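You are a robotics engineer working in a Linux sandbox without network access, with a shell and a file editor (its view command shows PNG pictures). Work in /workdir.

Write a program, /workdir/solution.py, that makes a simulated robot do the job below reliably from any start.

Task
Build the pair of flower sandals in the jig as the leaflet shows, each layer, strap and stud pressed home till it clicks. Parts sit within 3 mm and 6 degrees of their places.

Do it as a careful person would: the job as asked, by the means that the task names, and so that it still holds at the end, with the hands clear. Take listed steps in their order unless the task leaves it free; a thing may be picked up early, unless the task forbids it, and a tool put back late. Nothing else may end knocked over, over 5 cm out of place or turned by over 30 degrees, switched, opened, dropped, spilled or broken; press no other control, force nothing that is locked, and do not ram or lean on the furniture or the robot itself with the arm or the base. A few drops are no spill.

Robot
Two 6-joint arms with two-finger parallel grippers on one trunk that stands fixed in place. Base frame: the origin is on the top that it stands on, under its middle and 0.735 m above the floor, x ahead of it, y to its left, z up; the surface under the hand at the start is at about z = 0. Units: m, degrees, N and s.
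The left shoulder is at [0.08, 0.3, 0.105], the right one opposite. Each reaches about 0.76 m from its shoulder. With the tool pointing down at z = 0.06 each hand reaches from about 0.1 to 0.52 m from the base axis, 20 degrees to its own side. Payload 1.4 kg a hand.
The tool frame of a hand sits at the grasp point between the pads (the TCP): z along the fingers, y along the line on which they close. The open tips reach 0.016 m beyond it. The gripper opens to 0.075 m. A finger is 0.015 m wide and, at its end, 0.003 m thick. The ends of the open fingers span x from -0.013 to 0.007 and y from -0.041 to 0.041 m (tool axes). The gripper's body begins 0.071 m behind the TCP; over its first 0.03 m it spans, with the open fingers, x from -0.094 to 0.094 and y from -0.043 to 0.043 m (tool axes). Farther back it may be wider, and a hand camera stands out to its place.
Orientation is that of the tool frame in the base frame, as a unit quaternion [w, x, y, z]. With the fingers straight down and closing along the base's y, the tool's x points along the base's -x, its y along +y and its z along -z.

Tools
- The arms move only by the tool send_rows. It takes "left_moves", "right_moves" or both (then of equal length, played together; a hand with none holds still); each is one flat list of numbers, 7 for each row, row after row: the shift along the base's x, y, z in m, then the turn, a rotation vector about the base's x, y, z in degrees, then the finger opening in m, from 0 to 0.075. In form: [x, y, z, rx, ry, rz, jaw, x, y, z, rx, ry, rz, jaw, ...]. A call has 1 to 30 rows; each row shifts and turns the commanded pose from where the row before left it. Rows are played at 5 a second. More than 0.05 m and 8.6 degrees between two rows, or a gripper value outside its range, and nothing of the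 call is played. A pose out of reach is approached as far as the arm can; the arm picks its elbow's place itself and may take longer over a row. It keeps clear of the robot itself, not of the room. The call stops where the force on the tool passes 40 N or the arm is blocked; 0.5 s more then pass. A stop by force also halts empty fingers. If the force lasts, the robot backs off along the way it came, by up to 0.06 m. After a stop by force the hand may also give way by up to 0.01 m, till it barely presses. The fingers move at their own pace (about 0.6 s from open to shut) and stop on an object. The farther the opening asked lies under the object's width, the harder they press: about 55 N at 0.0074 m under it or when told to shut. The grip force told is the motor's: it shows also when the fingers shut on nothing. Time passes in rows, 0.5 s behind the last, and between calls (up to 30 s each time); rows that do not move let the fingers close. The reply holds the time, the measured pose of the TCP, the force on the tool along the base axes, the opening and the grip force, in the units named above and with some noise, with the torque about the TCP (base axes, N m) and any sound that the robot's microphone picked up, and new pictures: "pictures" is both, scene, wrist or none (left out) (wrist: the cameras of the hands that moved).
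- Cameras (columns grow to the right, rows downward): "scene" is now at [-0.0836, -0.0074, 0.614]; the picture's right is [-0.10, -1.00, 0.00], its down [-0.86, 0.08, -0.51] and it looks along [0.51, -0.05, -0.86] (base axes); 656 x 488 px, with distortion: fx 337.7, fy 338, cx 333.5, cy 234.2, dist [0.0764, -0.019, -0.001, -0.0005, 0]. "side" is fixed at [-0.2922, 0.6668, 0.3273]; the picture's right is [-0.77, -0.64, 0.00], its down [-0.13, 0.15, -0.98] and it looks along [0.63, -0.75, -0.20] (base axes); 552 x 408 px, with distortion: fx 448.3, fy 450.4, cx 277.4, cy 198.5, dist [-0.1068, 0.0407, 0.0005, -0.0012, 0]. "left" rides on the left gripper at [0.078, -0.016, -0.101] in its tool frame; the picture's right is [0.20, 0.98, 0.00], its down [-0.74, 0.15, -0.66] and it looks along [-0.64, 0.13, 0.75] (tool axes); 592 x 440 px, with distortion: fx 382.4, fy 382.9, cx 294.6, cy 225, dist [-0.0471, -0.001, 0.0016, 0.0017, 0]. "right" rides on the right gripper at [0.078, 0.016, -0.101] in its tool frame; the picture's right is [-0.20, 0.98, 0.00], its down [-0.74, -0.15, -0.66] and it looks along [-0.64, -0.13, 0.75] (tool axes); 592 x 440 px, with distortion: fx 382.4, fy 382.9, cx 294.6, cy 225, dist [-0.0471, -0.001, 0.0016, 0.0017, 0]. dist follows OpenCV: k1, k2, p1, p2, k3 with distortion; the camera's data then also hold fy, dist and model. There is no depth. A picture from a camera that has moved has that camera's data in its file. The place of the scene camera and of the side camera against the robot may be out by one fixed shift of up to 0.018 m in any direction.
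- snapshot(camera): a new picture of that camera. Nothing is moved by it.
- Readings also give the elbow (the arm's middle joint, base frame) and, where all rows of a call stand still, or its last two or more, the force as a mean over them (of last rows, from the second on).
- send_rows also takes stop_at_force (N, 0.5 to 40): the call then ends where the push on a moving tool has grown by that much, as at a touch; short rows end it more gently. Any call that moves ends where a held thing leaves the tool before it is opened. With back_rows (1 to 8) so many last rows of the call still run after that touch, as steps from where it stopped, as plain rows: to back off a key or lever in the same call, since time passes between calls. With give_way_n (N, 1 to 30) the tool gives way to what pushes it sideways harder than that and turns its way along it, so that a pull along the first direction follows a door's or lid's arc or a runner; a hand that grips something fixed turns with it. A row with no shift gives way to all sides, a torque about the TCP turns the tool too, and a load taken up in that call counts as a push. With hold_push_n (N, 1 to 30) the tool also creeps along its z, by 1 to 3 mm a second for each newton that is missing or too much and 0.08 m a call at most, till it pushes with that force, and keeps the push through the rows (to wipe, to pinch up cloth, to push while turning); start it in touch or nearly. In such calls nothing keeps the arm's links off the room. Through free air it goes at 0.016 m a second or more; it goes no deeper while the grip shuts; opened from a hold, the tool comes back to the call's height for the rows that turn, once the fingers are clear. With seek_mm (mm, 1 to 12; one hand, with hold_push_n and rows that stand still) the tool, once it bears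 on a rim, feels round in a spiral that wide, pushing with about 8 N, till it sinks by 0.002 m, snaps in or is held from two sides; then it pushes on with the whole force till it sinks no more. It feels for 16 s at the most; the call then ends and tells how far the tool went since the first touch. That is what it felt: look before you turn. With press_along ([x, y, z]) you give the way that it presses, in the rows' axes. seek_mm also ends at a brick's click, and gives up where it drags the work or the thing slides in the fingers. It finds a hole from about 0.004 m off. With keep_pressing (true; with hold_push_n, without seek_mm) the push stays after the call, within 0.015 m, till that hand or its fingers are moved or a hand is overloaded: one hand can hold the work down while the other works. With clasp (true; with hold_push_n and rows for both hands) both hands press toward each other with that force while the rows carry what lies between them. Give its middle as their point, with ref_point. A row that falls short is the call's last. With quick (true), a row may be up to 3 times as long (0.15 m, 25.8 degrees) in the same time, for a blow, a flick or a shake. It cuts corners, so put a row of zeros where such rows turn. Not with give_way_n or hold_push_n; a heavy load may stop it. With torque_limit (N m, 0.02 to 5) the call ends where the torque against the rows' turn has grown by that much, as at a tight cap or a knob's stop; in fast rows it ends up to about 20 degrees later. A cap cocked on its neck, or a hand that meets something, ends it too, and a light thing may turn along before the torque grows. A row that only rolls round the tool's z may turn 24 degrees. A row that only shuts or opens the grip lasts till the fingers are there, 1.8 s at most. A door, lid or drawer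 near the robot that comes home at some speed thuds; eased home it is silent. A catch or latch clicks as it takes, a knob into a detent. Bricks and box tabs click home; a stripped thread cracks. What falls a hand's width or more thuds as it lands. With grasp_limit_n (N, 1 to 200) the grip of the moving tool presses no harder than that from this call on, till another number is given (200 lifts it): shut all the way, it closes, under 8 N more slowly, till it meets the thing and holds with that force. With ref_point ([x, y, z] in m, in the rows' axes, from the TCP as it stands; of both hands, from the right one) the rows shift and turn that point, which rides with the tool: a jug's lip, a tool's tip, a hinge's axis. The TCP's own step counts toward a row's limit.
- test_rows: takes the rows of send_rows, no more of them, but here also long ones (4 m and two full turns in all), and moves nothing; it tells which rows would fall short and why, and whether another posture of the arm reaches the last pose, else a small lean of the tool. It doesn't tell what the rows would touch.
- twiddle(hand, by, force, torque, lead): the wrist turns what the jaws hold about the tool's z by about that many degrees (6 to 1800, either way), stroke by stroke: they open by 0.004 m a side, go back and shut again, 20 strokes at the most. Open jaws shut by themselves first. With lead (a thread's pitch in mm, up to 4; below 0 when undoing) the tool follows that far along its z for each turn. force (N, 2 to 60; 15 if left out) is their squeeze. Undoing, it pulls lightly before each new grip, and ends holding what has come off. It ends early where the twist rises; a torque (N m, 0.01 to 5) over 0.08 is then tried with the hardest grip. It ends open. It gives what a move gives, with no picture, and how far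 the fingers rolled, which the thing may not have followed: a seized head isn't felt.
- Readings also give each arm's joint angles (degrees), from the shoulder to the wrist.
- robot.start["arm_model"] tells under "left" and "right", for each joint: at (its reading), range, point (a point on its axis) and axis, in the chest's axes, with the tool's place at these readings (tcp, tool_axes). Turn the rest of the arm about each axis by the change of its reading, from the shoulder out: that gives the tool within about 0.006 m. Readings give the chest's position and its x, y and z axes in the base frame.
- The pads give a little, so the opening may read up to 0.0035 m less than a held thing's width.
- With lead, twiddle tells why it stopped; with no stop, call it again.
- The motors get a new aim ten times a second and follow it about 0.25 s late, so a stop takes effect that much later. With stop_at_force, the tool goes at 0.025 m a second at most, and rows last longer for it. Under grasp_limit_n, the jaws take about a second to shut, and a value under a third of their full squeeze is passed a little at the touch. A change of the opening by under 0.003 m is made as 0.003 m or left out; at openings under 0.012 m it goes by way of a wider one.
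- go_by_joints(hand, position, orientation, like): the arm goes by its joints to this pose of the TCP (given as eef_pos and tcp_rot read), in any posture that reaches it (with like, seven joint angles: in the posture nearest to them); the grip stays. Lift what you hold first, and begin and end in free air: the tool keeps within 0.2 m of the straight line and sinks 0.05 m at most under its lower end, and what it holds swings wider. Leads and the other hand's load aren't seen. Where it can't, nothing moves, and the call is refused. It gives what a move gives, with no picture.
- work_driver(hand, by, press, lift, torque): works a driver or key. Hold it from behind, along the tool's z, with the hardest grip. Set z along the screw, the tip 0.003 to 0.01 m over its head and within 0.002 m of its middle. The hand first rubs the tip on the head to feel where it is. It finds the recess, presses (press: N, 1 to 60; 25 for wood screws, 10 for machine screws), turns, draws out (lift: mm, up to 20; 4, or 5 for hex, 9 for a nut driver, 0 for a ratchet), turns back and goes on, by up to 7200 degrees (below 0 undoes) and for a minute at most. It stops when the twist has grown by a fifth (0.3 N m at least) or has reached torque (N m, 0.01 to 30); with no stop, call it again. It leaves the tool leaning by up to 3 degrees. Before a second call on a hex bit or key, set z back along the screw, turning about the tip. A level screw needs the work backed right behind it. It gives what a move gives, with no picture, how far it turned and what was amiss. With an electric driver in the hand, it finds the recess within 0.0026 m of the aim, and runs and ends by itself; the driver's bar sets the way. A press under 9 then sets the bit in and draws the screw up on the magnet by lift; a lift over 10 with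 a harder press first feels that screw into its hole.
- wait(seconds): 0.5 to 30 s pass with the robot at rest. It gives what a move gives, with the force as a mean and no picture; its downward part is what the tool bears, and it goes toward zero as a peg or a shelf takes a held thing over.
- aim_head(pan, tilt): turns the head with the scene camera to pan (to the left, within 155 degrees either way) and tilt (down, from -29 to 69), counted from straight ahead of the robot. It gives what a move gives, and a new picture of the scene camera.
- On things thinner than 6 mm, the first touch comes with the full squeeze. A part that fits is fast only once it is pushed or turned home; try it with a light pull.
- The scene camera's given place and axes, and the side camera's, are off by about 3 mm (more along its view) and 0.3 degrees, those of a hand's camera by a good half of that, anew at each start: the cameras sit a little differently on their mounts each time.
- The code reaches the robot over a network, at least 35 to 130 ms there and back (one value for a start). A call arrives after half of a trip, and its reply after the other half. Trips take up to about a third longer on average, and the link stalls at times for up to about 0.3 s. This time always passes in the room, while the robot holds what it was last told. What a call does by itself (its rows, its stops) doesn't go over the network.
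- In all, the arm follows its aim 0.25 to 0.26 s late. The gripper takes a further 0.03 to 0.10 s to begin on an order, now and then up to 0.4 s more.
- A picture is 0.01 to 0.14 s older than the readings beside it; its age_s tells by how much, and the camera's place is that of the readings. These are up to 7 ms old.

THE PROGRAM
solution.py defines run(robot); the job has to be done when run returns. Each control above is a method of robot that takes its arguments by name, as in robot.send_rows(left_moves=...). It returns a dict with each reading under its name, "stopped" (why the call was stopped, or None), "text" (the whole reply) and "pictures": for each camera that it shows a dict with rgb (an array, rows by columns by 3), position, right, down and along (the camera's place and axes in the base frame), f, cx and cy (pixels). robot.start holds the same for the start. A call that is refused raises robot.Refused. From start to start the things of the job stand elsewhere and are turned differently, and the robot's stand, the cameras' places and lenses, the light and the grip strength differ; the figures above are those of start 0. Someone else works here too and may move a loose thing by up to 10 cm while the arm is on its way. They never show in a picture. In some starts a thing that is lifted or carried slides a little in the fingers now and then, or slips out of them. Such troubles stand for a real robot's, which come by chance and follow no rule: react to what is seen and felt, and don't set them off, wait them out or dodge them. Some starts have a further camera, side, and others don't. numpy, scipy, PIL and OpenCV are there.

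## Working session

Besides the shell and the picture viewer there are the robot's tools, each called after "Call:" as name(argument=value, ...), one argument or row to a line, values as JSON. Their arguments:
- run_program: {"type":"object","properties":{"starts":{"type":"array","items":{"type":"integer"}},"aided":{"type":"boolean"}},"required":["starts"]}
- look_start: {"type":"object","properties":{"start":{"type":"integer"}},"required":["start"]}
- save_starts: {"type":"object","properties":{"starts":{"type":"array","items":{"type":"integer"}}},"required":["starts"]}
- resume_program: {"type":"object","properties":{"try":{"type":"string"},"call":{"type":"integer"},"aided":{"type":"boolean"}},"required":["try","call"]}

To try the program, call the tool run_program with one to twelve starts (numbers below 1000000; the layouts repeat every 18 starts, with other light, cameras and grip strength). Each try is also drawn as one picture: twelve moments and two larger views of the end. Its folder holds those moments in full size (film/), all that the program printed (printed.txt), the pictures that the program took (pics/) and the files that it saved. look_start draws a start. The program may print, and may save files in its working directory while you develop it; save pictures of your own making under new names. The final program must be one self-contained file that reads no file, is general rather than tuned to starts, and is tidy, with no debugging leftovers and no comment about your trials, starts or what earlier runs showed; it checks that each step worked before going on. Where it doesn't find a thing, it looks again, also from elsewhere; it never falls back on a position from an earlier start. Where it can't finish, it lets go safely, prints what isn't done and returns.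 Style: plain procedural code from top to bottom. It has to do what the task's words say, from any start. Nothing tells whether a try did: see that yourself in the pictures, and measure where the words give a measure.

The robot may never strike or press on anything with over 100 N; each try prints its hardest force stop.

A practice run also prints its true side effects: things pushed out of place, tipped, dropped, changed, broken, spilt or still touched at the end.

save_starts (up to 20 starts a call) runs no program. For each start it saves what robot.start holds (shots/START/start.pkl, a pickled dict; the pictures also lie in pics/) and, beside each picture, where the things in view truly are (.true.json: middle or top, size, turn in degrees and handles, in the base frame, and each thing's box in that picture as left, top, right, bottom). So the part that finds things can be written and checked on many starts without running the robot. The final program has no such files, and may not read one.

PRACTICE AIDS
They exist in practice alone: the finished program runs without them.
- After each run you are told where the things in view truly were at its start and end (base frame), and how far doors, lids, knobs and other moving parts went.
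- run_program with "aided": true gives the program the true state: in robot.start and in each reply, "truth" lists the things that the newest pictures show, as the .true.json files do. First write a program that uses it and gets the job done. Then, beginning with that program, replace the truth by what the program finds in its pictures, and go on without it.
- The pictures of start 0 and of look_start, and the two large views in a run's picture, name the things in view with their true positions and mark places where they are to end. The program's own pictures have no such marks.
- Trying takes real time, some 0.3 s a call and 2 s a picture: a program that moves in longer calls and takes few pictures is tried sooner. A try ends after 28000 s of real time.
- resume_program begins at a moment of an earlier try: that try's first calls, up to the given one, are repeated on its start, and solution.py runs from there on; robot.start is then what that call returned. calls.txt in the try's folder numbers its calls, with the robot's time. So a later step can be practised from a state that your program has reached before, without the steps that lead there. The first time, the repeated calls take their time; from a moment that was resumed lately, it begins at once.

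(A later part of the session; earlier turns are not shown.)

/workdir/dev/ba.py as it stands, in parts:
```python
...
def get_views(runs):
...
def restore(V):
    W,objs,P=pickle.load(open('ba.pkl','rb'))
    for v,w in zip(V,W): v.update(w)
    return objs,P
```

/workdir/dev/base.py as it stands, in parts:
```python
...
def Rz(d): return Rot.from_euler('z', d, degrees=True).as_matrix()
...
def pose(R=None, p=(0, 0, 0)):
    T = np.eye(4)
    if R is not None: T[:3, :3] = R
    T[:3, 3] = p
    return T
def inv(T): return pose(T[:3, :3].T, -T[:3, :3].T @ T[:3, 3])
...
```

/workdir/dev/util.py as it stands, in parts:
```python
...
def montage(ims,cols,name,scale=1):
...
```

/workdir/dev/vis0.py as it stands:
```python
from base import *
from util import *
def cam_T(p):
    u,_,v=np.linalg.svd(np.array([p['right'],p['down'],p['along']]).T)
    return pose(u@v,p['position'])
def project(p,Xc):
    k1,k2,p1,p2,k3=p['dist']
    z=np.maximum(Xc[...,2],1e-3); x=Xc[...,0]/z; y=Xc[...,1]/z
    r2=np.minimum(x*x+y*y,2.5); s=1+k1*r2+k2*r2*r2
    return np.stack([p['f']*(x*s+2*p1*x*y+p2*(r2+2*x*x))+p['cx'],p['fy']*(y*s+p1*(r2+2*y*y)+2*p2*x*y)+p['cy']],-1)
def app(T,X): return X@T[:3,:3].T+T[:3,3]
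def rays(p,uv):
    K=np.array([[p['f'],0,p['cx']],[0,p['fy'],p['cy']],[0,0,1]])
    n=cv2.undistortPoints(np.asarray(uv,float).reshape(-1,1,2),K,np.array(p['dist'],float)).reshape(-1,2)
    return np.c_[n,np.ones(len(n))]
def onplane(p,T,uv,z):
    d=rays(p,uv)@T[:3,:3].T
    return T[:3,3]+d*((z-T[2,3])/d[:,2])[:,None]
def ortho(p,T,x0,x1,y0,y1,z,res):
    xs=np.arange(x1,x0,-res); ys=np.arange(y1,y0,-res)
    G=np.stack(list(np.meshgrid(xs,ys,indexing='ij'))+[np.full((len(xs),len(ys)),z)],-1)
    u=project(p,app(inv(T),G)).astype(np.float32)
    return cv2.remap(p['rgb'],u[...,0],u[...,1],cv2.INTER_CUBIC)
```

```bash
cd /workdir/dev; cat mesh.py; cat ba.py
```

```text
from vis0 import *
MM=1e-3
def unit(v): return v/np.maximum(np.linalg.norm(v,axis=-1,keepdims=True),1e-12)
def circle(r,c=(0,0),n=40):
    a=np.arange(n)*2*np.pi/n
    return np.c_[c[0]+r*np.cos(a),c[1]+r*np.sin(a)]
def polygon(corners,counts):
    corners=np.array(corners,float); nxt=np.roll(corners,-1,0)
    return np.vstack([a+(b-a)*np.arange(n)[:,None]/n for a,b,n in zip(corners,nxt,counts)])
def ring(loop,z): return np.c_[loop,np.full(len(loop),z)]
def loft(rings,hole=False,along=1,T=None,tag=0,skip=()):
    """edge samples of a body through closed rings (anticlockwise, from the bottom up): rows P,t,n1,n2,tag"""
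    V=np.array(rings,float); W=np.roll(V,-1,1)
    N=unit(np.cross(W[:-1]+W[1:]-V[:-1]-V[1:],V[1:]+W[1:]-V[:-1]-W[:-1]))*(-1 if hole else 1)
    cap=np.broadcast_to([0,0,1.],(1,)+V.shape[1:])
    F=np.concatenate([-cap,N,cap]); out=[]
    for i in range(len(V)):
        if i not in skip: out.append(np.hstack([(V[i]+W[i])/2,unit(W[i]-V[i]),F[i],F[i+1]]))
    for i in range(len(V)-1):
        for s in (np.arange(along)+.5)/along:
            out.append(np.hstack([V[i]+(V[i+1]-V[i])*s,unit(V[i+1]-V[i]),np.roll(N[i],1,0),N[i]]))
    E=np.vstack(out).reshape(-1,4,3)
    if T is not None:
        E=E@T[:3,:3].T; E[:,0]+=T[:3,3]
    return np.c_[E.reshape(-1,12),np.full(len(E),tag)]
def lathe(profile,c=(0,0),n=32,**kw): return loft([ring(circle(r,c,n),z) for r,z in profile],**kw)
def solid(loops,z0,z1,T=None):
    res=0.25*MM; lo=loops[0].min(0)-2*res; size=((loops[0].max(0)-lo)/res).astype(int)+3
    m=np.zeros((size[1],size[0]),np.uint8)
    cv2.fillPoly(m,[np.round((l-lo)/res*16).astype(np.int32) for l in loops],1,shift=4)
    return dict(mask=cv2.erode(m,np.ones((3,3))),lo=lo,res=res,z=(z0+0.15*MM,z1-0.15*MM),T=np.eye(4) if T is None else T)
def blocked(solids,P,C):
    """solids: list of (solid, pose)"""
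    out=np.zeros(len(P),bool)
    for s,T in solids:
        Ti=inv(T@s['T']); A=app(Ti,P); D=app(Ti,C)-A; D[np.abs(D)<1e-9]=1e-9
        lo=np.r_[s['lo'],s['z'][0]]; hi=np.r_[s['lo']+(np.array(s['mask'].shape[::-1])-1)*s['res'],s['z'][1]]
        ta,tb=(lo-A)/D,(hi-A)/D
        t0=np.maximum(np.minimum(ta,tb).max(1),0.5*MM/np.linalg.norm(D,axis=1)); t1=np.minimum(np.maximum(ta,tb).min(1),1)
        k=np.flatnonzero((t1>t0)&~out)
        if len(k):
            t=t0[k,None]+(t1-t0)[k,None]*np.linspace(0,1,32)
            ij=np.round((A[k,None,:2]+D[k,None,:2]*t[...,None]-s['lo'])/s['res']).astype(int)
            out[k]|=s['mask'][ij[...,1],ij[...,0]].any(1)
    return out
def facing(E,C,crease=0.6):
    """indices of the samples that are outline or crease seen from C (model frame), and which of them are outline"""
    v=C-E[:,:3]; f1=(v*E[:,6:9]).sum(1)>0; f2=(v*E[:,9:12]).sum(1)>0
    sil=f1!=f2; k=np.flatnonzero(sil|(f1&f2&((E[:,6:9]*E[:,9:12]).sum(1)<crease)))
    return k,sil[k]
def image_edges(p,T,E):
    """T: model in camera. pixel, outward pixel normal"""
    X=app(T,E[:,:3]); u=project(p,X)
    t=unit(project(p,X+1e-4*E[:,3:6]@T[:3,:3].T)-u); n=np.c_[t[:,1],-t[:,0]]
    o=project(p,X+1e-4*(E[:,6:9]+E[:,9:12])@T[:3,:3].T)-u
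    return X,u,n*np.where((n*o).sum(1)<0,-1,1)[:,None]
def features(p):
    if 'feat' not in p:
        im=cv2.GaussianBlur(p['rgb'].astype(np.float32),(0,0),0.6)
        p['feat']=im
    return p['feat']
def profiles(p,u,n,L,step=0.5):
    s=np.arange(-L-1,L+1.01,step); t=np.c_[-n[:,1],n[:,0]]; acc=0
    for w in (-1.2,0,1.2):
        G=(u[:,None]+w*t[:,None]+n[:,None]*s[None,:,None]).astype(np.float32)
        acc=acc+cv2.remap(features(p),G[...,0],G[...,1],cv2.INTER_LINEAR,borderMode=cv2.BORDER_REPLICATE)
    return s,acc/3
def find_edges(p,u,n,L,dark=None):
    s,I=profiles(p,u,n,L)
    a,b=I[:,:-4],I[:,4:]; s=s[2:-2]
    lg=np.log(b+12)-np.log(a+12); lum=lg.mean(2); chroma=np.linalg.norm(lg-lum[...,None],axis=2)
    lin=np.linalg.norm(b-a,axis=2)
    g=np.hypot(0.5*lum,2*chroma)
    if dark is not None and dark.any():
        Y=I.mean(2); Yp=np.pad(Y,((0,0),(3,3)),'edge')
        val=(np.minimum(Yp[:,:-10],Yp[:,10:])+np.maximum(Yp[:,:-10],Yp[:,10:]))/2-Y[:,2:-2]
        lin=np.where(dark[:,None],val,lin); g=np.where(dark[:,None],np.maximum(np.minimum(Yp[:,:-10],Yp[:,10:])-Y[:,2:-2],0)/(Y[:,2:-2]+12),g)
    peak=np.zeros_like(g,bool); peak[:,1:-1]=(lin[:,1:-1]>=lin[:,:-2])&(lin[:,1:-1]>lin[:,2:])
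    sc=np.where(peak,np.sqrt(g)*np.exp(-0.5*(s/(0.8*L))**2),0)
    j=np.clip(sc.argmax(1),1,len(s)-2); i=np.arange(len(u))
    l,c,r=lin[i,j-1],lin[i,j],lin[i,j+1]
    off=s[j]+0.5*np.clip(0.5*(l-r)/np.minimum(l-2*c+r,-1e-6),-1,1)
    return off,np.where(peak[i,j],g[i,j],0)
def proj_jac(p,X,n):
    """d(n.pixel)/dX in camera axes"""
    u=project(p,X)
    return np.stack([((project(p,X+1e-5*e)-u)*n).sum(1)/1e-5 for e in np.eye(3)],1)
def draw(im,u,col,s=1):
    for a in u*s+(s-1)/2: cv2.circle(im,(int(a[0]*16),int(a[1]*16)),10,col,-1,cv2.LINE_AA,4)
from mesh import *
from scipy.interpolate import CubicSpline
import sys,os
np.set_printoptions(precision=2,suppress=True,linewidth=200)
NOM={h:pose(np.array([[.2028*s,-.7387,-.6428],[.9792,.153*s,.1331*s],[0,-.6565,.7544]]),[.078,-.016*s,-.101]) for h,s in (('left',1),('right',-1))}
for h in NOM:
    u,_,v=np.linalg.svd(NOM[h][:3,:3]); NOM[h][:3,:3]=u@v
FINGER=np.array([[-72,7,-62,4,27,22],[-57.3,6.9,-60,3.6,26.5,20],[-26.7,7.4,-42.1,1.8,13.3,8],[-11.7,6.9,-28.3,.8,7.6,4],[2.6,6.8,-15.6,0,5.1,2.5],[15.5,6.6,-4.2,.2,3,2]])*MM
def hand_mask(p,M,w):
    m=np.zeros(p['rgb'].shape[:2],np.uint8); m[365:]=1
    for s in (1,-1):
        R=[np.array([[xf,yi,z],[xn,yi,z],[xn,yn,z],[xf,yf,z]]) for z,xn,xf,yi,yn,yf in FINGER]
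        for r in R: r[:,1]=(r[:,1]+w/2)*s
        for a,c in zip(R,R[1:]): cv2.fillConvexPoly(m,cv2.convexHull(np.round(project(p,app(inv(M),np.vstack([a,c])))).astype(np.int32)),1)
    m[[0,-1]]=1; m[:,[0,-1]]=1
    return cv2.distanceTransform(1-m,cv2.DIST_L2,3)
def resample(P,n):
    P=np.vstack([P,P[:1]]); s=np.r_[0,np.cumsum(np.linalg.norm(np.diff(P,axis=0),axis=1))]; t=np.arange(n)*s[-1]/n
    return np.c_[np.interp(t,s,P[:,0]),np.interp(t,s,P[:,1])]
def spline(P,n): return CubicSpline(np.arange(len(P)+1),np.vstack([P,P[:1]]),bc_type='periodic')(np.arange(n)*len(P)/n)
def normals(P):
    t=unit(np.roll(P,-1,0)-np.roll(P,1,0)); return np.c_[t[:,1],-t[:,0]]
O=np.load('outline1.npy')
P0=dict(outline=np.zeros(48),tread=[8,0,0.5],tpeg=[47,-1,-22,2,3.5,14,1],mid=[12,0],well=[-50,5,13,6],mpeg=[51,-3,3,17,1],
 bed=[7,0],hole=[-50,5,13],slots=[23,0,25.5,-10,-18,3,18,-10,8,1.8],
 toe=[30,27.5,27,24.5,22,6,8,26,1.2,2,2],post=[2.5,42,.7],instep=[40,19.5,37,16.5,20,6,8,18,1.2,2,2],
 cushion=[12.5,11.5,11,13],flower=[9.5,5.8,3.2,6,0],stud=[7,6,12.5,2.],
 jig=[12,-95.5,95,-101,101],jline=[0,46.3,0,0],pins=[73.2,59.2,74.2,17.5,-73.7,66.2,-71,25,76.2,-21.5,71.2,-64.5,-73.7,-27,-70.5,-68],pinshape=[4,6,10,2],screw=[86.2,91,4,1])
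P0={k:np.array(v,float) for k,v in P0.items()}
def outline(P,side,off=0,n=160):
    L=spline(O+normals(O)*P['outline'][:,None],n); L=L+normals(L)*off
    return (L*[1,side])[::side]*MM
def rect(c,a,b,ang,cnt): return polygon(np.array([[-a,-b],[a,-b],[a,b],[-a,b]])@Rz(ang)[:2,:2].T+c,cnt)
def peg(x,y,r,z0,z1,ch): return lathe(np.array([[r,z0],[r,z1-ch],[r-ch,z1]])*MM,np.array([x,y])*MM,16,along=2,tag=2,skip=(0,1)),solid([circle(r*MM,np.array([x,y])*MM)],z0*MM,(z1-ch)*MM)
def build(kind,side,P,sol=True):
    global solid
    E=[];Sd=[]
    if kind=='tread':
        h,o,c=P['tread']; L=outline(P,side,o); E+=[loft([ring(L,0),ring(L,h*MM)])]; Sd+=[solid([L],0,h*MM)]
        a,b,c,d,r,z,ch=P['tpeg']
        for x,y in ((a,b),(c,d)): e,s=peg(x,y*side,r,h,z,ch); E+=[e]; Sd+=[s]
    if kind=='mid':
        h,o=P['mid']; L=outline(P,side,o); x,y,r,z=P['well']; W=circle(r*MM,(x*MM,y*side*MM))
        E+=[loft([ring(L,0),ring(L,h*MM)]),loft([ring(W,z*MM),ring(W,h*MM)],True,tag=1)]; Sd+=[solid([L,W],0,h*MM)]
        E[-1][:40,6:9]=[0,0,1]
        x,y,r,z,ch=P['mpeg']; e,s=peg(x,y*side,r,h,z,ch); E+=[e]; Sd+=[s]
    if kind=='bed':
        h,o=P['bed']; L=outline(P,side,o); x,y,r=P['hole']; H=[circle(r*MM,(x*MM,y*side*MM))]; s=P['slots']
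        for x,y,d,ang in (s[:4],s[4:8]):
            for k in (1,-1): H+=[rect(np.array([x,y*side])+Rz(ang*side)[:2,1]*d*k,s[8],s[9],ang*side,[8,2,8,2])*MM]
        E+=[loft([ring(L,0),ring(L,h*MM)])]+[loft([ring(W,0),ring(W,h*MM)],True,tag=1,skip=(0,)) for W in H]; Sd+=[solid([L]+H,0,h*MM)]
    if kind in('toe','instep'):
        ao,bo,ai,bi,w,tl,tw,ty,tt,eo,ei=P[kind]; a=np.linspace(-np.pi/2,np.pi/2,41)
        arc=lambda A,B,e,a:np.c_[A*np.abs(np.cos(a))**(2/e),B*np.sign(a)*np.abs(np.sin(a))**(2/e)]
        L=np.vstack([arc(ao,bo,eo,a),arc(ai,bi,ei,a[::-1])])*MM
        E+=[loft([ring(L,-w/2*MM),ring(L,w/2*MM)],along=8)]; Sd+=[solid([L],-w/2*MM,w/2*MM)]
        for k in (1,-1):
            L=rect([-tl/2,ty*k],tl/2,tt,0,[3,1,3,1])*MM; e=loft([ring(L,-tw*MM),ring(L,tw*MM)],along=7,tag=1); e[e[:,0]>-1e-6,12]=-1
            E+=[e]; Sd+=[solid([L],-tw*MM,tw*MM)]
        if kind=='toe':
            r,z,ch=P['post']; T=pose(Ry(90))
            E+=[lathe(np.array([[r,ao],[r,z-ch],[r-ch,z]])*MM,n=16,along=4,T=T,tag=2,skip=(0,))]; Sd+=[solid([circle(r*MM)],ao*MM,(z-ch)*MM,T)]
    if kind=='cushion':
        r,h,r2,h2=P['cushion']; E+=[lathe(np.array([[r,0],[r,h],[r2,h2]])*MM,n=48,along=4)]; Sd+=[solid([circle(r*MM)],0,h*MM)]
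    if kind=='flower':
        d,r,rh,h,_=P['flower']; a=np.arange(80)*2*np.pi/80; b=(a+np.pi/5)%(2*np.pi/5)-np.pi/5
        R=d*np.cos(b)+np.sqrt(np.maximum(r*r-(d*np.sin(b))**2,0)); L=np.c_[R*np.cos(a),R*np.sin(a)]*MM; W=circle(rh*MM,n=16)
        E+=[loft([ring(L,0),ring(L,h*MM)]),loft([ring(W,0),ring(W,h*MM)],True,tag=1)]; Sd+=[solid([L,W],0,h*MM)]
    if kind=='stud':
        r,h,h2,e=P['stud']; a=np.linspace(0,1.45,8)
        E+=[lathe(np.array([[r,0]]+[[r*np.cos(t)**(2/e),h+(h2-h)*np.sin(t)**(2/e)] for t in a])*MM,n=40,along=2)]; Sd+=[solid([circle(r*MM)],0,h*MM)]
    if kind=='jig':
        h,x0,x1,y0,y1=P['jig']; L=polygon([[x0,y0],[x1,y0],[x1,y1],[x0,y1]],[40]*4)*MM
        E+=[loft([ring(L,0),ring(L,h*MM)],tag=4)]; Sd+=[solid([L],0,h*MM)]
        x,y,ang,off=P['jline']
        for s in (1,-1):
            T=pose(Rz(ang*s),[0,y*s*MM,h*MM]); L=ring(outline(P,s,off),0)
            e=loft([L-[0,0,1e-4],L],T=T,tag=3,skip=(0,))[:len(L)]; e[:,9:12]=[0,0,1]; E+=[e]
            r,z1,z2,r2=P['pinshape']
            for c in P['pins'].reshape(2,4,2)[(1-s)//2]:
                c=c*MM
                E+=[lathe(np.array([[r,h],[r,h+z1],[r2,h+z2]])*MM,c,16,along=2,tag=2,skip=(1,))]; Sd+=[solid([circle(r*MM,c)],h*MM,(h+z1)*MM)]
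            a,b,r,z=P['screw']
            for k in (1,-1): E+=[lathe(np.array([[r,h],[r,h+z]])*MM,np.array([a*k+x,b*s])*MM,16,tag=1)]
    return np.vstack(E),Sd
USES=dict(tread=['outline','tread','tpeg'],mid=['outline','mid','well','mpeg'],bed=['outline','bed','hole','slots'],toe=['toe','post'],instep=['instep'],cushion=['cushion'],flower=['flower'],stud=['stud'],jig=['outline','jig','jline','pins','pinshape','screw'])
KIND={'tread':'tread','midsole':'mid','footbed':'bed','toe':'toe','instep':'instep','cushion':'cushion','strap flower':'flower','stud':'stud'}
def things(truth):
    out=[]
    for t in truth:
        k=[v for n,v in KIND.items() if n in t['name']]
        if not k: continue
        k=k[0]; side=-1 if 'right' in t['name'] else 1; c=np.array(t['centre']); yaw=t['yaw']
        if k in('toe','instep'):
            yaw-=90*side; T=pose(Rz(yaw),c); T=T@pose(None,[-0.017,0,0])
        else: T=pose(Rz(yaw),[c[0],c[1],t['foot_top_z'][0]])
        out.append(dict(kind=k,side=side,T=T,T0=T.copy(),name=t['name']))
    return out
def visible(v,objs,models,i,margin=4):
    o=objs[i]; E=models[o['kind'],o['side']][0]; Tc=v['T']; T=inv(Tc)@o['T']
    if T[2,3]<0.03 or T[2,3]>0.42: return None
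    k,sil=facing(E,inv(T)[:3,3]); k2=E[k,12]>=0; k,sil=k[k2],sil[k2]
    X,u,n=image_edges(v['p'],T,E[k]); q=np.clip(np.round(u).astype(int),0,[591,439])
    ok=(v['mask'][q[:,1],q[:,0]]>margin)&(X[:,2]>0.03)
    k,sil,X,u,n=[a[ok] for a in (k,sil,X,u,n)]
    if len(k)<8: return None
    ok=~blocked([(s,b['T']) for b in objs if np.linalg.norm(b['T'][:3,3]-o['T'][:3,3])<0.2 for s in models[b['kind'],b['side']][1]],app(Tc,X),Tc[:3,3])
    if ok.sum()<8: return None
    return [a[ok] for a in (k,sil,X,u,n)]
def overlay(v,objs,models,s=1.5):
    im=cv2.resize(v['p']['rgb'],None,fx=s,fy=s,interpolation=cv2.INTER_CUBIC)
    for i in range(len(objs)):
        r=visible(v,objs,models,i)
        if r: draw(im,r[3][r[1]],(0,255,0),s); draw(im,r[3][~r[1]],(0,255,255),s)
    return im
def all_models(P,objs): return {k:build(*k,P) for k in {(o['kind'],o['side']) for o in objs}}
def get_views(runs):
    V=[]
    for run in runs:
        L=load(run); S['arm']={h:load_arm(L[0][1],h) for h in ('left','right')}
        for t,r in L:
            for h,p in r['pictures'].items():
                if h in NOM and t!='start':
                    M=NOM[h].copy(); M[:3,3]+=np.array({'left':[-.7,-2.4,1.5],'right':[.2,.3,.1]}[h])*MM
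                    Tt=pose(quat_R(r[h+'_tcp_rot']),r[h+'_eef_pos']); Tt[:3,:3]=cam_T(p)[:3,:3]@M[:3,:3].T
                    V.append(dict(p=p,h=h,tag=t,T=Tt@M,T0=Tt@M,M=M,Tt=Tt,q=np.radians([r[h+'_joint angles'][i] for i in JOINTS]),F=r[h+'_ft_force'],mask=hand_mask(p,M,r[h+'_grip_width']).clip(0,255).astype(np.uint8)))
    return V,L[0][1]['truth']
def twist(x): return pose(rotm(x[3:]),x[:3])
def coarse(v,objs,models,R=32):
    p=v['p']; lg=np.log(cv2.GaussianBlur(p['rgb'].astype(np.float32),(0,0),2)+12); lum=lg.mean(2,keepdims=True); f=np.dstack([0.5*lum,2*(lg-lum)])
    gx,gy=cv2.Sobel(f,-1,1,0)/8,cv2.Sobel(f,-1,0,1)/8
    U=[];N=[]
    for i in range(len(objs)):
        r=visible(v,objs,models,i,12)
        if r: U+=[r[3][r[1]]]; N+=[r[4][r[1]]]
    if not U: return 0
    U=np.vstack(U);N=np.vstack(N); st=max(1,len(U)//250); U=U[::st];N=N[::st]
    best=(0,)
    D=np.stack(np.meshgrid(np.arange(-R,R+1,2),np.arange(-R,R+1,2)),-1).reshape(-1,2)
    for a in (-3,-1.5,0,1.5,3):
      for sc in (0.96,1,1.04):
        q=np.clip(np.round((U-[295,225])@Rz(a)[:2,:2].T*sc+[295,225]+D[:,None]).astype(int),0,[591,439])
        g=np.linalg.norm(gx[q[...,1],q[...,0]]*N[:,:1]+gy[q[...,1],q[...,0]]*N[:,1:],axis=2)
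        s=(np.tanh(g/0.04)*(v['mask'][q[...,1],q[...,0]]>6)).mean(1); j=s.argmax()
        if s[j]>best[0]: best=(s[j],a,sc,D[j])
    s,a,sc,d=best
    v['T']=v['T']@inv(pose(rotm([-d[1]/382,d[0]/382,np.radians(a)]),[0,0,0.17*(1/sc-1)]))
    return s
def adjust(V,objs,P,Ls,free=(),sig=None):
    names=[k for k in P if k in free]; at=dict(zip(names,np.cumsum([0]+[len(P[k]) for k in names]))); nP=sum(len(P[k]) for k in names)
    nO=3*len(objs); n=nP+nO+6*len(V)
    for Lr in Ls:
        models=all_models(P,objs); dP={}
        for key in models:
            cols=[];D=[]
            for k in USES[key[0]]:
                if k in at:
                    for j in range(len(P[k])):
                        Q=dict(P); Q[k]=P[k].copy(); Q[k][j]+=0.02; cols.append(at[k]+j); D.append((build(*key,Q)[0][:,:3]-models[key][0][:,:3])/0.02)
            dP[key]=(cols,np.array(D))
        H=np.zeros((n,n)); b=np.zeros(n); res={}
        for vi,v in enumerate(V):
            c0=nP+nO+6*vi; v['n']=0; inl=0; v['H']=np.zeros((6,6))
            for i,o in enumerate(objs):
                r=visible(v,objs,models,i)
                if not r: continue
                k,sil,X,u,nn=r; key=o['kind'],o['side']; tag=models[key][0][k,12]
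                d,g=find_edges(v['p'],u,nn,Lr,tag==3)
                w=np.clip(g/0.2,0,1)*(g>0.04)/(1+(d/(0.25*Lr))**2)**2*np.where(tag==4,0.2,1)
                Jx=proj_jac(v['p'],X,nn); Jo=Jx@(inv(v['T'])@o['T'])[:3,:3]; Xo=models[key][0][k,:3]
                J=np.c_[-Jx,-np.cross(X,Jx),Jo[:,:2],np.cross(Xo,Jo)[:,2]]; cols=list(range(c0,c0+6))+list(range(nP+3*i,nP+3*i+3))
                if dP[key][0]: J=np.c_[J,np.einsum('pnk,nk->np',dP[key][1][:,k],Jo)]; cols+=dP[key][0]
                h=J.T@(J*w[:,None]); H[np.ix_(cols,cols)]+=h; b[cols]+=J.T@(w*d); v['H']+=h[:6,:6]
                res.setdefault(o['kind'],[]).extend(d[g>0.04]); v['n']+=len(d); inl+=((np.abs(d)<1)&(g>0.04)).sum()
            v['inl']=inl/max(1,v['n'])
            D=inv(v.get('Tp',v['T0']))@v['T']; x=np.r_[D[:3,3],rotv(D[:3,:3])]; pr=1/np.array(sig or [.004]*3+[.025]*3)**2*4
            H[c0:c0+6,c0:c0+6]+=np.diag(pr); b[c0:c0+6]-=pr*x
        for i,o in enumerate(objs):
            D=inv(o['T0'])@o['T']; x=np.r_[D[:2,3],rotv(D[:3,:3])[2]]; pr=1/np.array([.0003,.0003,.005] if o['kind'] in('tread','mid','bed') else [.0003,.0003,1] if o['kind'] in('stud','cushion') else [.01,.01,1])**2*30
            c=nP+3*i; H[c:c+3,c:c+3]+=np.diag(pr); b[c:c+3]-=pr*x
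        for k in names:
            c=at[k]; m=len(P[k]); pr=np.full(m,0.5)
            if k in ('tread','mid','bed'): pr[1]=1e6 if k=='mid' else 10
            if k=='jline': pr[2]=1e7
            H[c:c+m,c:c+m]+=np.diag(pr); b[c:c+m]-=pr*(P[k]-P0[k])
        dx=np.linalg.solve(H,b)
        for k in names: P[k]=P[k]+dx[at[k]:at[k]+len(P[k])]
        for i,o in enumerate(objs): x=dx[nP+3*i:nP+3*i+3]; o['T']=o['T']@twist([x[0],x[1],0,0,0,x[2]])
        for vi,v in enumerate(V): v['T']=v['T']@twist(dx[nP+nO+6*vi:][:6])
        print(Lr,{k:round(float(np.median(np.abs(r))),2) for k,r in res.items() if len(r)},flush=True)
def dump(V,objs,P):
    pickle.dump(([{k:x for k,x in v.items() if k not in('p','mask')} for v in V],objs,P),open('ba.pkl','wb'))
def restore(V):
    W,objs,P=pickle.load(open('ba.pkl','rb'))
    for v,w in zip(V,W): v.update(w)
    return objs,P
```

```bash
cd /workdir/dev; cat ba4.py armfit.py vis0.py util.py ba2.py; ls ../shots/0 ../shots/0/pics; cat ../shots/0/pics/*scene.true.json | head -c 5000
```

```text
from armfit import *
V,truth=get_views(['003','004']); objs,P=restore(V); jig=objs[-1]
J=[v for v in V if v['tag']=='jig']
for o in objs:
    if o['kind'] in ('toe','instep','jig'): o['T0']=o['T'].copy()
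# place the jig by the small parts seen with it
def shift(D):
    jig['T']=D@jig['T']; jig['T0']=jig['T'].copy()
    for v in J: v['T']=D@v['T']
models=all_models(P,objs); small=[o for o in objs if o['kind'] in ('stud','cushion','mid','tread')]
from scipy.optimize import minimize
obs=[]
for v in J:
    im=v['p']['rgb'].astype(float)+5
    for kind,m in (('cushion',im[...,2]>1.5*im[...,0]),('stud',(im[...,2]<0.2*im[...,0])&(im[...,1]>0.55*im[...,0])&(im[...,0]>90))):
        n,lab,st,c=cv2.connectedComponentsWithStats(m.astype(np.uint8))
        for k in range(1,n):
            if st[k,4]>60 and v['mask'][lab==k].min()>3:
                X=onplane(v['p'],v['T'],[c[k]],0.006)[0]; o=min((o for o in objs if o['kind']==kind),key=lambda o:np.linalg.norm(o['T'][:3,3]-X))
                if np.linalg.norm(o['T'][:3,3]-X)<0.03: obs.append((v,c[k],o['T'][:3,3]+[0,0,.0063]))
from scipy.optimize import least_squares
mk=lambda x: pose(None,[.32,-.04,0])@pose(Rz(x[3]),x[:3]*MM)@pose(None,[-.32,.04,0])
s=least_squares(lambda x:np.concatenate([project(v['p'],app(inv(mk(x)@v['T']),X))-u for v,u,X in obs]),np.zeros(4),loss='soft_l1'); print(len(obs),s.x,np.median(np.abs(s.fun)))
dz=s.x[2]; shift(mk(s.x)); jig['T'][2,3]=0; jig['T0']=jig['T'].copy(); P['jig'][0]+=dz; P0['jig'][0]+=dz
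terms=['sag','base','tool']
armfit(V,terms,lambda v:v['tag']=='jig')
for v in V:
    if v['tag']!='jig': v['T']=v['Tp'].copy()
free=[k for k in P if k!='outline']
adjust(V,objs,P,[8,8,6,6],free=[k for k in free if k not in USES['jig']],sig=[.002]*3+[.008]*3)
armfit(V,terms,lambda v:v['inl']>0.4 and v['n']>100)
for v in V:
    if v['inl']<0.5: v['T']=v['Tp'].copy()
adjust(V,objs,P,[8,6,6,5,4,4,3,3],free=list(P),sig=[.002]*3+[.008]*3)
armfit(V,terms,lambda v:v['inl']>0.5 and v['n']>100)
for k in P: print(k,P[k])
print(np.percentile([v['inl'] for v in V],[5,25,50,75]))
models=all_models(P,objs)
montage([overlay(V[i],objs,models,1) for i in (0,28,36,52,60,72)],3,'a')
dump(V,objs,P)
from ba import *
def gravity(h,q):
    T,J,pt=fk(h,q,True)
    coms=[(pt[1]+pt[2])/2,(pt[2]+pt[3])/2,pt[4],pt[5],app(T,np.array([-0.044,0,-0.09]))]; ms=[1.2,1.0,0.4,0.35,0.7]
    tau=np.zeros(6)
    for k,(c,m) in enumerate(zip(coms,ms)):
        for j in range(k+2): tau[j]+=J[3:,j]@np.cross(c-pt[j],[0,0,-9.81*m])
    return tau
def joint_err(v):
    T,J,_=fk(v['h'],v['q'],True); Tt=v['T']@inv(v['M'])
    e=np.r_[Tt[:3,3]-v['Tt'][:3,3],rotv(Tt[:3,:3]@v['Tt'][:3,:3].T)]
    return np.linalg.solve(J,e),e
def design(v,prev,terms):
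    T,J,pt=fk(v['h'],v['q'],True); tau=gravity(v['h'],v['q']); cols=[]; names=[]
    def add(n,c): cols.append(c); names.append(n)
    for j in range(6): add('o%d'%j,J[:,j]*np.radians(1))
    if 'sag' in terms:
        for j in range(1,5): add('k%d'%j,J[:,j]*tau[j]*np.radians(1))
    if 'back' in terms:
        for j in range(6): add('b%d'%j,J[:,j]*np.sign(v['q']-prev['q'])[j]*np.radians(1))
    if 'sgn' in terms:
        for j in range(3,5): add('g%d'%j,J[:,j]*np.tanh(tau[j]/0.1)*np.radians(1))
    if 'gain' in terms:
        for j in range(6): add('s%d'%j,J[:,j]*(v['q'][j]-[0.7,.5,1.3,1.2,1.57,0][j])*np.radians(1))
    if 'tool' in terms:
        for j in range(3): add('t%d'%j,np.r_[T[:3,j]*MM,0,0,0])
        for j in range(2): add('r%d'%j,np.r_[0,0,0,T[:3,j]]*np.radians(1))
    if 'base' in terms:
        for j in range(3): add('p%d'%j,np.r_[np.eye(3)[j]*MM,0,0,0])
        for j in range(2): add('w%d'%j,np.r_[np.cross(np.eye(3)[j],T[:3,3]-pt[0]),np.eye(3)[j]]*np.radians(1))
    return np.array(cols).T,names

def armfit(V,terms,use,show=True):
    for h in ('left','right'):
        A=[];b=[];I=[]
        for i,v in enumerate(V):
            if v['h']==h and use(v):
                D,names=design(v,V[i-1],terms); e=joint_err(v)[1]
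                # weight by what the picture knows
                Rc=v['T'][:3,:3]; r=v['T'][:3,3]-(v['T']@inv(v['M']))[:3,3]; K=np.zeros((6,6)); K[:3,:3]=K[3:,3:]=Rc.T; K[:3,3:]=Rc.T@np.cross(np.eye(3),r).T
                C=np.linalg.inv(K.T@v['H']@K/4+np.eye(6)*1e-3)+np.diag([.0005]*3+[.002]*3)**2
                Wm=np.linalg.cholesky(np.linalg.inv(C)).T; A.append(Wm@D); b.append(Wm@e); I.append((i,D,e))
        A=np.array(A);b=np.array(b); w=np.ones(len(A))
        for _ in range(5):
            x=np.linalg.solve(np.einsum('n,nij,nik->jk',w,A,A)+0.1*np.eye(A.shape[2]),np.einsum('n,nij,ni->j',w,A,b)); r=np.linalg.norm(b-A@x,axis=1); w=1/(1+(r/4)**2)
        R=np.array([e-D@x for i,D,e in I])*([1000]*3+[57.3]*3)
        if show: print('  ',h,len(A),'%.2f'%np.median(r),1.48*np.median(np.abs(R),0),' '.join('%s %.2f'%(n,a) for n,a in zip(names,x)))
        for i,v in enumerate(V):
            if v['h']==h:
                e=design(v,V[i-1],terms)[0]@x; v['Tp']=pose(rotm(e[3:])@v['Tt'][:3,:3],v['Tt'][:3,3]+e[:3])@v['M']
from base import *
from util import *
def cam_T(p):
    u,_,v=np.linalg.svd(np.array([p['right'],p['down'],p['along']]).T)
    return pose(u@v,p['position'])
def project(p,Xc):
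    k1,k2,p1,p2,k3=p['dist']
    z=np.maximum(Xc[...,2],1e-3); x=Xc[...,0]/z; y=Xc[...,1]/z
    r2=np.minimum(x*x+y*y,2.5); s=1+k1*r2+k2*r2*r2
    return np.stack([p['f']*(x*s+2*p1*x*y+p2*(r2+2*x*x))+p['cx'],p['fy']*(y*s+p1*(r2+2*y*y)+2*p2*x*y)+p['cy']],-1)
def app(T,X): return X@T[:3,:3].T+T[:3,3]
def rays(p,uv):
    K=np.array([[p['f'],0,p['cx']],[0,p['fy'],p['cy']],[0,0,1]])
    n=cv2.undistortPoints(np.asarray(uv,float).reshape(-1,1,2),K,np.array(p['dist'],float)).reshape(-1,2)
    return np.c_[n,np.ones(len(n))]
def onplane(p,T,uv,z):
    d=rays(p,uv)@T[:3,:3].T
    return T[:3,3]+d*((z-T[2,3])/d[:,2])[:,None]
def ortho(p,T,x0,x1,y0,y1,z,res):
    xs=np.arange(x1,x0,-res); ys=np.arange(y1,y0,-res)
    G=np.stack(list(np.meshgrid(xs,ys,indexing='ij'))+[np.full((len(xs),len(ys)),z)],-1)
    u=project(p,app(inv(T),G)).astype(np.float32)
    return cv2.remap(p['rgb'],u[...,0],u[...,1],cv2.INTER_CUBIC)
import pickle, cv2, numpy as np, glob
def load(run, name='log.pkl'):
    d=glob.glob(f'/workdir/runs/{run}_*')[0] if not run.startswith('/') else run
    L=pickle.load(open(d+'/'+name,'rb'))
    for t,r in L:
        for k,v in r.get('pictures',{}).items():
            if v['rgb'].ndim<3: v['rgb']=cv2.imdecode(v['rgb'],1)
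    return L
def montage(ims,cols,name,scale=1):
    ims=[cv2.resize(i,None,fx=scale,fy=scale,interpolation=cv2.INTER_CUBIC if scale>1 else cv2.INTER_AREA) for i in ims]
    h=max(i.shape[0] for i in ims); w=max(i.shape[1] for i in ims)
    rows=(len(ims)+cols-1)//cols
    M=np.zeros((rows*h,cols*w,3),np.uint8)
    for k,i in enumerate(ims):
        if i.ndim==2: i=np.dstack([i]*3)
        M[k//cols*h:k//cols*h+i.shape[0],k%cols*w:k%cols*w+i.shape[1]]=i
    cv2.imwrite('/workdir/view/'+name+'.png',M[:,:,::-1])
def shots(L,tag):
    return [(r,c,p) for t,r in L if t==tag for c,p in r['pictures'].items()]
from ba import *
from scipy.spatial import cKDTree
from scipy.optimize import least_squares
V,truth=get_views(['003','004']); objs,P=restore(V)
J=[v for v in V if v['tag']=='jig']
def ridge(v):
    g=np.log(cv2.GaussianBlur(v['p']['rgb'].astype(np.float32).mean(2),(0,0),1.0)+10)
    xx,yy,xy=cv2.Sobel(g,-1,2,0)/4,cv2.Sobel(g,-1,0,2)/4,cv2.Sobel(g,-1,1,1)/4
    l=(xx+yy)/2+np.hypot((xx-yy)/2,xy); a=0.5*np.arctan2(2*xy,xx-yy)
    bh=cv2.morphologyEx(g,cv2.MORPH_BLACKHAT,np.ones((7,7)))
    y,x=np.nonzero((l>0.02)&(bh>0.07)&(v['mask']>5))
    return np.c_[x,y].astype(float),np.c_[np.cos(a[y,x]),np.sin(a[y,x])]
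P['outline']=gaussian_filter1d(P['outline'],1.0,mode='wrap')
def lines(P,ang):
    return np.vstack([app(pose(Rz(ang*s),[0,47*s*MM,.012]),ring(outline(P,s,0),0)) for s in (1,-1)])
TJ=pose(None,[0.32,-0.04,0])
def fitview(v,X,Tn,x,scales):
    pts,nr=v['ridge']; tree=v['tree']; p=v['p']
    for sc in scales:
        T=inv(v['T0']@twist(x))@TJ; Xc=app(T,X); u=project(p,Xc); t=unit(project(p,app(T,X+Tn*1e-4))-u); n=np.c_[t[:,1],-t[:,0]]
        q=np.clip(np.round(u).astype(int),0,[591,439]); ok=v['mask'][q[:,1],q[:,0]]>5
        d,j=tree.query(u[ok],k=12); dd=d+1000*(np.abs((nr[j]*n[ok,None]).sum(2))<0.85); b=dd.argmin(1); i=np.arange(len(j)); dd=dd[i,b]; j=j[i,b]
        r=((pts[j]-u[ok])*n[ok]).sum(1); w=1/(1+(dd/sc)**2)**2
        Jx=proj_jac(p,Xc[ok],n[ok]); Jc=np.c_[-Jx,-np.cross(Xc[ok],Jx)]; pr=1/np.array([.008]*3+[.05]*3)**2*sc**2
        x=x+np.linalg.solve(Jc.T@(Jc*w[:,None])+np.diag(pr),Jc.T@(w*r)-pr*x)
    return x,(1/(1+(dd/3)**2)).mean()
X=lines(P,0); Tn=unit(np.vstack([np.roll(a,-1,0)-np.roll(a,1,0) for a in (X[:160],X[160:])]))
for v in J:
    v['ridge']=ridge(v); v['tree']=cKDTree(v['ridge'][0])
    best=max((fitview(v,X[::2],Tn[::2],np.array([0,0,0,a,b,0]),[20,20,12,12,8,8,5,5]) for a in (-.07,0,.07) for b in (-.07,0,.07)),key=lambda r:r[1])
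    v['T']=v['T0']@twist(best[0]); v['sc']=best[1]; del v['ridge'],v['tree']
print(np.array([v['sc'] for v in J]))
jig=dict(kind='jig',side=1,T=TJ,T0=TJ.copy(),name='jig')
P['jline']=np.array([0,47,0,0.]); P0['jline']=P['jline'].copy()
import ba
old=ba.build
def only_lines(kind,side,P):
    E,Sd=old(kind,side,P); 
    if kind=='jig': E[E[:,12]!=3,12]=-1; Sd=[]
    return E,Sd
ba.build=only_lines
G=[v for v in J if v['sc']>0.5]
adjust(G,[jig],P,[8,8,6,6,5,4,3,3,2,2],free=['outline','jline'],sig=[.02]*3+[.1]*3)
print(P['outline'],P['jline'],np.array([v['inl'] for v in G]))
acc=[]
for v in G:
    if v['inl']<0.7: continue
    T=inv(jig['T'])@v['T']; im=ortho(v['p'],T,-.11,.11,-.12,.12,.012,0.00025).astype(np.float32)
    m=ortho(dict(v['p'],rgb=v['mask']),T,-.11,.11,-.12,.12,.012,0.00025)
    im[m<4]=np.nan; acc.append(im.astype(np.float16))
montage([np.nan_to_num(np.nanmedian(np.array(acc[::2]),0)).astype(np.uint8)],1,'a')
objs.append(jig); dump(V,objs,P)
../shots/0:
pics
start.pkl

../shots/0/pics:
000_left.json
000_left.png
000_left.true.json
000_right.json
000_right.png
000_right.true.json
000_scene.json
000_scene.png
000_scene.true.json
000_side.json
000_side.png
000_side.true.json
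{"time_s": 0.0, "things": [{"name": "left tread sole", "centre": [0.18, 0.13, 0.007], "size": [0.151, 0.067, 0.014], "yaw": -180.0, "tilt": 0, "foot_top_z": [0.0, 0.014], "box": [233, 250, 271, 326]}, {"name": "heel cushion", "centre": [0.146, -0.003, 0.007], "size": [0.025, 0.025, 0.013], "yaw": -145.0, "tilt": 0, "foot_top_z": [0.0, 0.013], "box": [316, 287, 330, 302]}, {"name": "strap flower", "centre": [0.577, 0.236, 0.003], "size": [0.03, 0.029, 0.006], "yaw": 67.0, "tilt": 0, "foot_top_z": [0.0, 0.006], "box": [205, 135, 219, 145]}, {"name": "right tread sole", "centre": [0.204, -0.21, 0.007], "size": [0.151, 0.067, 0.014], "yaw": -7.0, "tilt": 0, "foot_top_z": [0.0, 0.014], "box": [405, 225, 441, 294]}, {"name": "heel cushion", "centre": [0.357, 0.096, 0.007], "size": [0.025, 0.025, 0.013], "yaw": 61.0, "tilt": 0, "foot_top_z": [0.0, 0.013], "box": [264, 201, 276, 214]}, {"name": "strap flower", "centre": [0.405, 0.212, 0.003], "size": [0.03, 0.029, 0.006], "yaw": 99.0, "tilt": 0, "foot_top_z": [0.0, 0.006], "box": [209, 189, 224, 201]}, {"name": "left midsole", "centre": [0.465, 0.13, 0.009], "size": [0.151, 0.067, 0.017], "yaw": 0.0, "tilt": 0, "foot_top_z": [0.0, 0.017], "box": [240, 144, 270, 198]}, {"name": "left footbed", "centre": [0.235, 0.268, 0.016], "size": [0.151, 0.067, 0.007], "yaw": -19.0, "tilt": 0, "foot_top_z": [0.012, 0.019], "box": [152, 230, 207, 301]}, {"name": "left toe strap", "centre": [0.373, 0.307, 0.011], "size": [0.03, 0.055, 0.048], "yaw": 91.0, "tilt": 91, "foot_top_z": [-0.007, 0.03], "box": [152, 199, 186, 222]}, {"name": "left instep strap", "centre": [0.518, 0.215, 0.011], "size": [0.028, 0.039, 0.046], "yaw": -86.0, "tilt": 91, "foot_top_z": [-0.007, 0.028], "box": [209, 144, 227, 165]}, {"name": "flower stud", "centre": [0.45,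 0.035, 0.006], "size": [0.014, 0.014, 0.012], "yaw": -87.0, "tilt": 0, "foot_top_z": [0.0, 0.013], "box": [293, 170, 299, 177]}, {"name": "right midsole", "centre": [0.43, -0.213, 0.009], "size": [0.151, 0.067, 0.017], "yaw": 5.0, "tilt": 0, "foot_top_z": [0.0, 0.017], "box": [383, 145, 421, 198]}, {"name": "right footbed", "centre": [0.234, -0.342, 0.016], "size": [0.151, 0.067, 0.007], "yaw": -11.0, "tilt": 0, "foot_top_z": [0.012, 0.019], "box": [468, 204, 504, 271]}, {"name": "right toe strap", "centre": [0.468, -0.413, 0.011], "size": [0.03, 0.055, 0.048], "yaw": 120.0, "tilt": 91, "foot_top_z": [-0.007, 0.03], "box": [467, 137, 493, 157]}, {"name": "right instep strap", "centre": [0.426, -0.317, 0.011], "size": [0.028, 0.039, 0.046], "yaw": 80.0, "tilt": 91, "foot_top_z": [-0.007, 0.028], "box": [439, 156, 458, 177]}, {"name": "flower stud", "centre": [0.435, -0.089, 0.006], "size": [0.014, 0.014, 0.012], "yaw": 95.0, "tilt": 0, "foot_top_z": [0.0, 0.013], "box": [347, 170, 353, 178]}]}
```

View /workdir/start0/pics/000_scene.png

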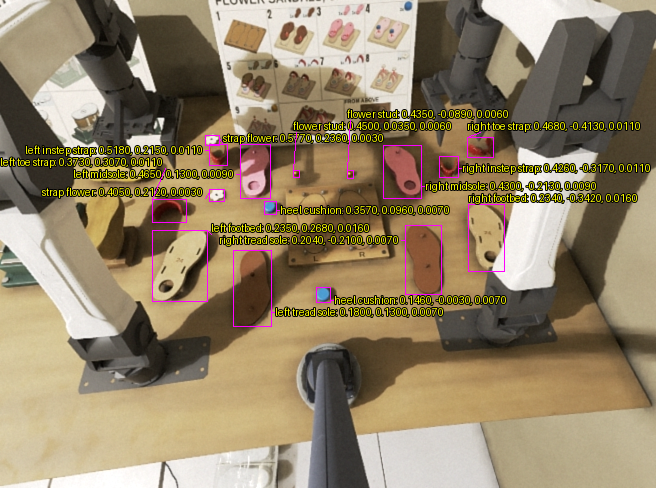

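```bash
cd /workdir/dev; cat > m1.py <<'E'
from ba import *
V,truth=get_views(['003','004']); objs,P=restore(V)
for k in P: print(k,P[k])
ims=[]
for kind,z in (('bed',.007),('mid',.012),('tread',.008)):
  for o in objs:
    if o['kind']!=kind: continue
    acc=[]
    for v in V:
        T=inv(o['T'])@v['T']
        if np.linalg.norm(T[:3,3])>0.25 or v['inl']<0.45: continue
        im=ortho(v['p'],T,-.04,.04,-.08,.08,z,0.0002) if 0 else None
        T=pose(Rz(-90))@T
        im=ortho(v['p'],T,-.04,.04,-.08,.08,z,0.0002).astype(np.float32)
        m=ortho(dict(v['p'],rgb=v['mask']),T,-.04,.04,-.08,.08,z,0.0002)
        im[m<4]=np.nan
        if np.isfinite(im).mean()>0.3: acc.append(im)
    print(o['name'],len(acc))
    im=np.nan_to_num(np.nanmedian(np.array(acc),0)).astype(np.uint8)
    for x in range(0,800,50): cv2.line(im,(x,0),(x,6),(0,255,0))
    ims.append(im)
montage(ims,2,'a')
E
python m1.py 2>&1 | grep -v Warn
```

```text
outline [-0.54 -0.46 -0.52 -0.34 -0.21 -0.13 -0.01  0.09  0.16  0.23  0.    0.   -0.14 -0.1  -0.08 -0.05  0.02  0.02  0.05  0.06  0.1   0.12  0.3   0.37  0.48  0.61  0.73  0.76  0.79  0.79  0.83  0.81  0.8
  0.73  0.64  0.63  0.58  0.64  0.67  0.74  0.74  0.67  0.6   0.53  0.39  0.21 -0.08 -0.31]
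tread [ 7.5  -0.32  0.5 ]
tpeg [ 47.05  -0.01 -21.32   0.7    3.02  13.     2.52]
mid [12.35  0.  ]
well [-48.08   0.56  13.37   6.53]
mpeg [51.02 -2.09  1.51 16.23  0.82]
bed [6.78 0.32]
hole [-48.42   1.58  12.2 ]
slots [ 21.75  -1.07  27.72  -6.23 -18.09   3.02  17.87  -3.38   7.02   1.82]
toe [27.78 28.16 26.08 24.77 22.03  5.76  8.39 26.64  1.2   1.92  1.88]
post [ 1.79 39.39  0.6 ]
instep [39.12 19.65 37.86 17.   18.02  6.14  6.87 18.35  0.53  2.08  1.72]
cushion [12.3  11.1  10.38 12.96]
flower [9.36 6.5  3.21 5.47 0.  ]
stud [ 6.92  6.55 12.19  1.89]
jig [ 14.02 -95.04  94.6  -99.26  99.76]
jline [ 0.05 45.56 -0.   -0.67]
pins [ 72.8   60.19  73.54  18.26 -72.11  65.91 -70.87  25.24  75.55 -20.36  70.49 -62.49 -72.1  -26.31 -70.87 -67.02]
pinshape [4.54 5.58 9.03 1.99]
screw [85.25 90.26  3.96  1.49]
left footbed 8
right footbed 6
left midsole 18
right midsole 13
left tread sole 9
right tread sole 16
```

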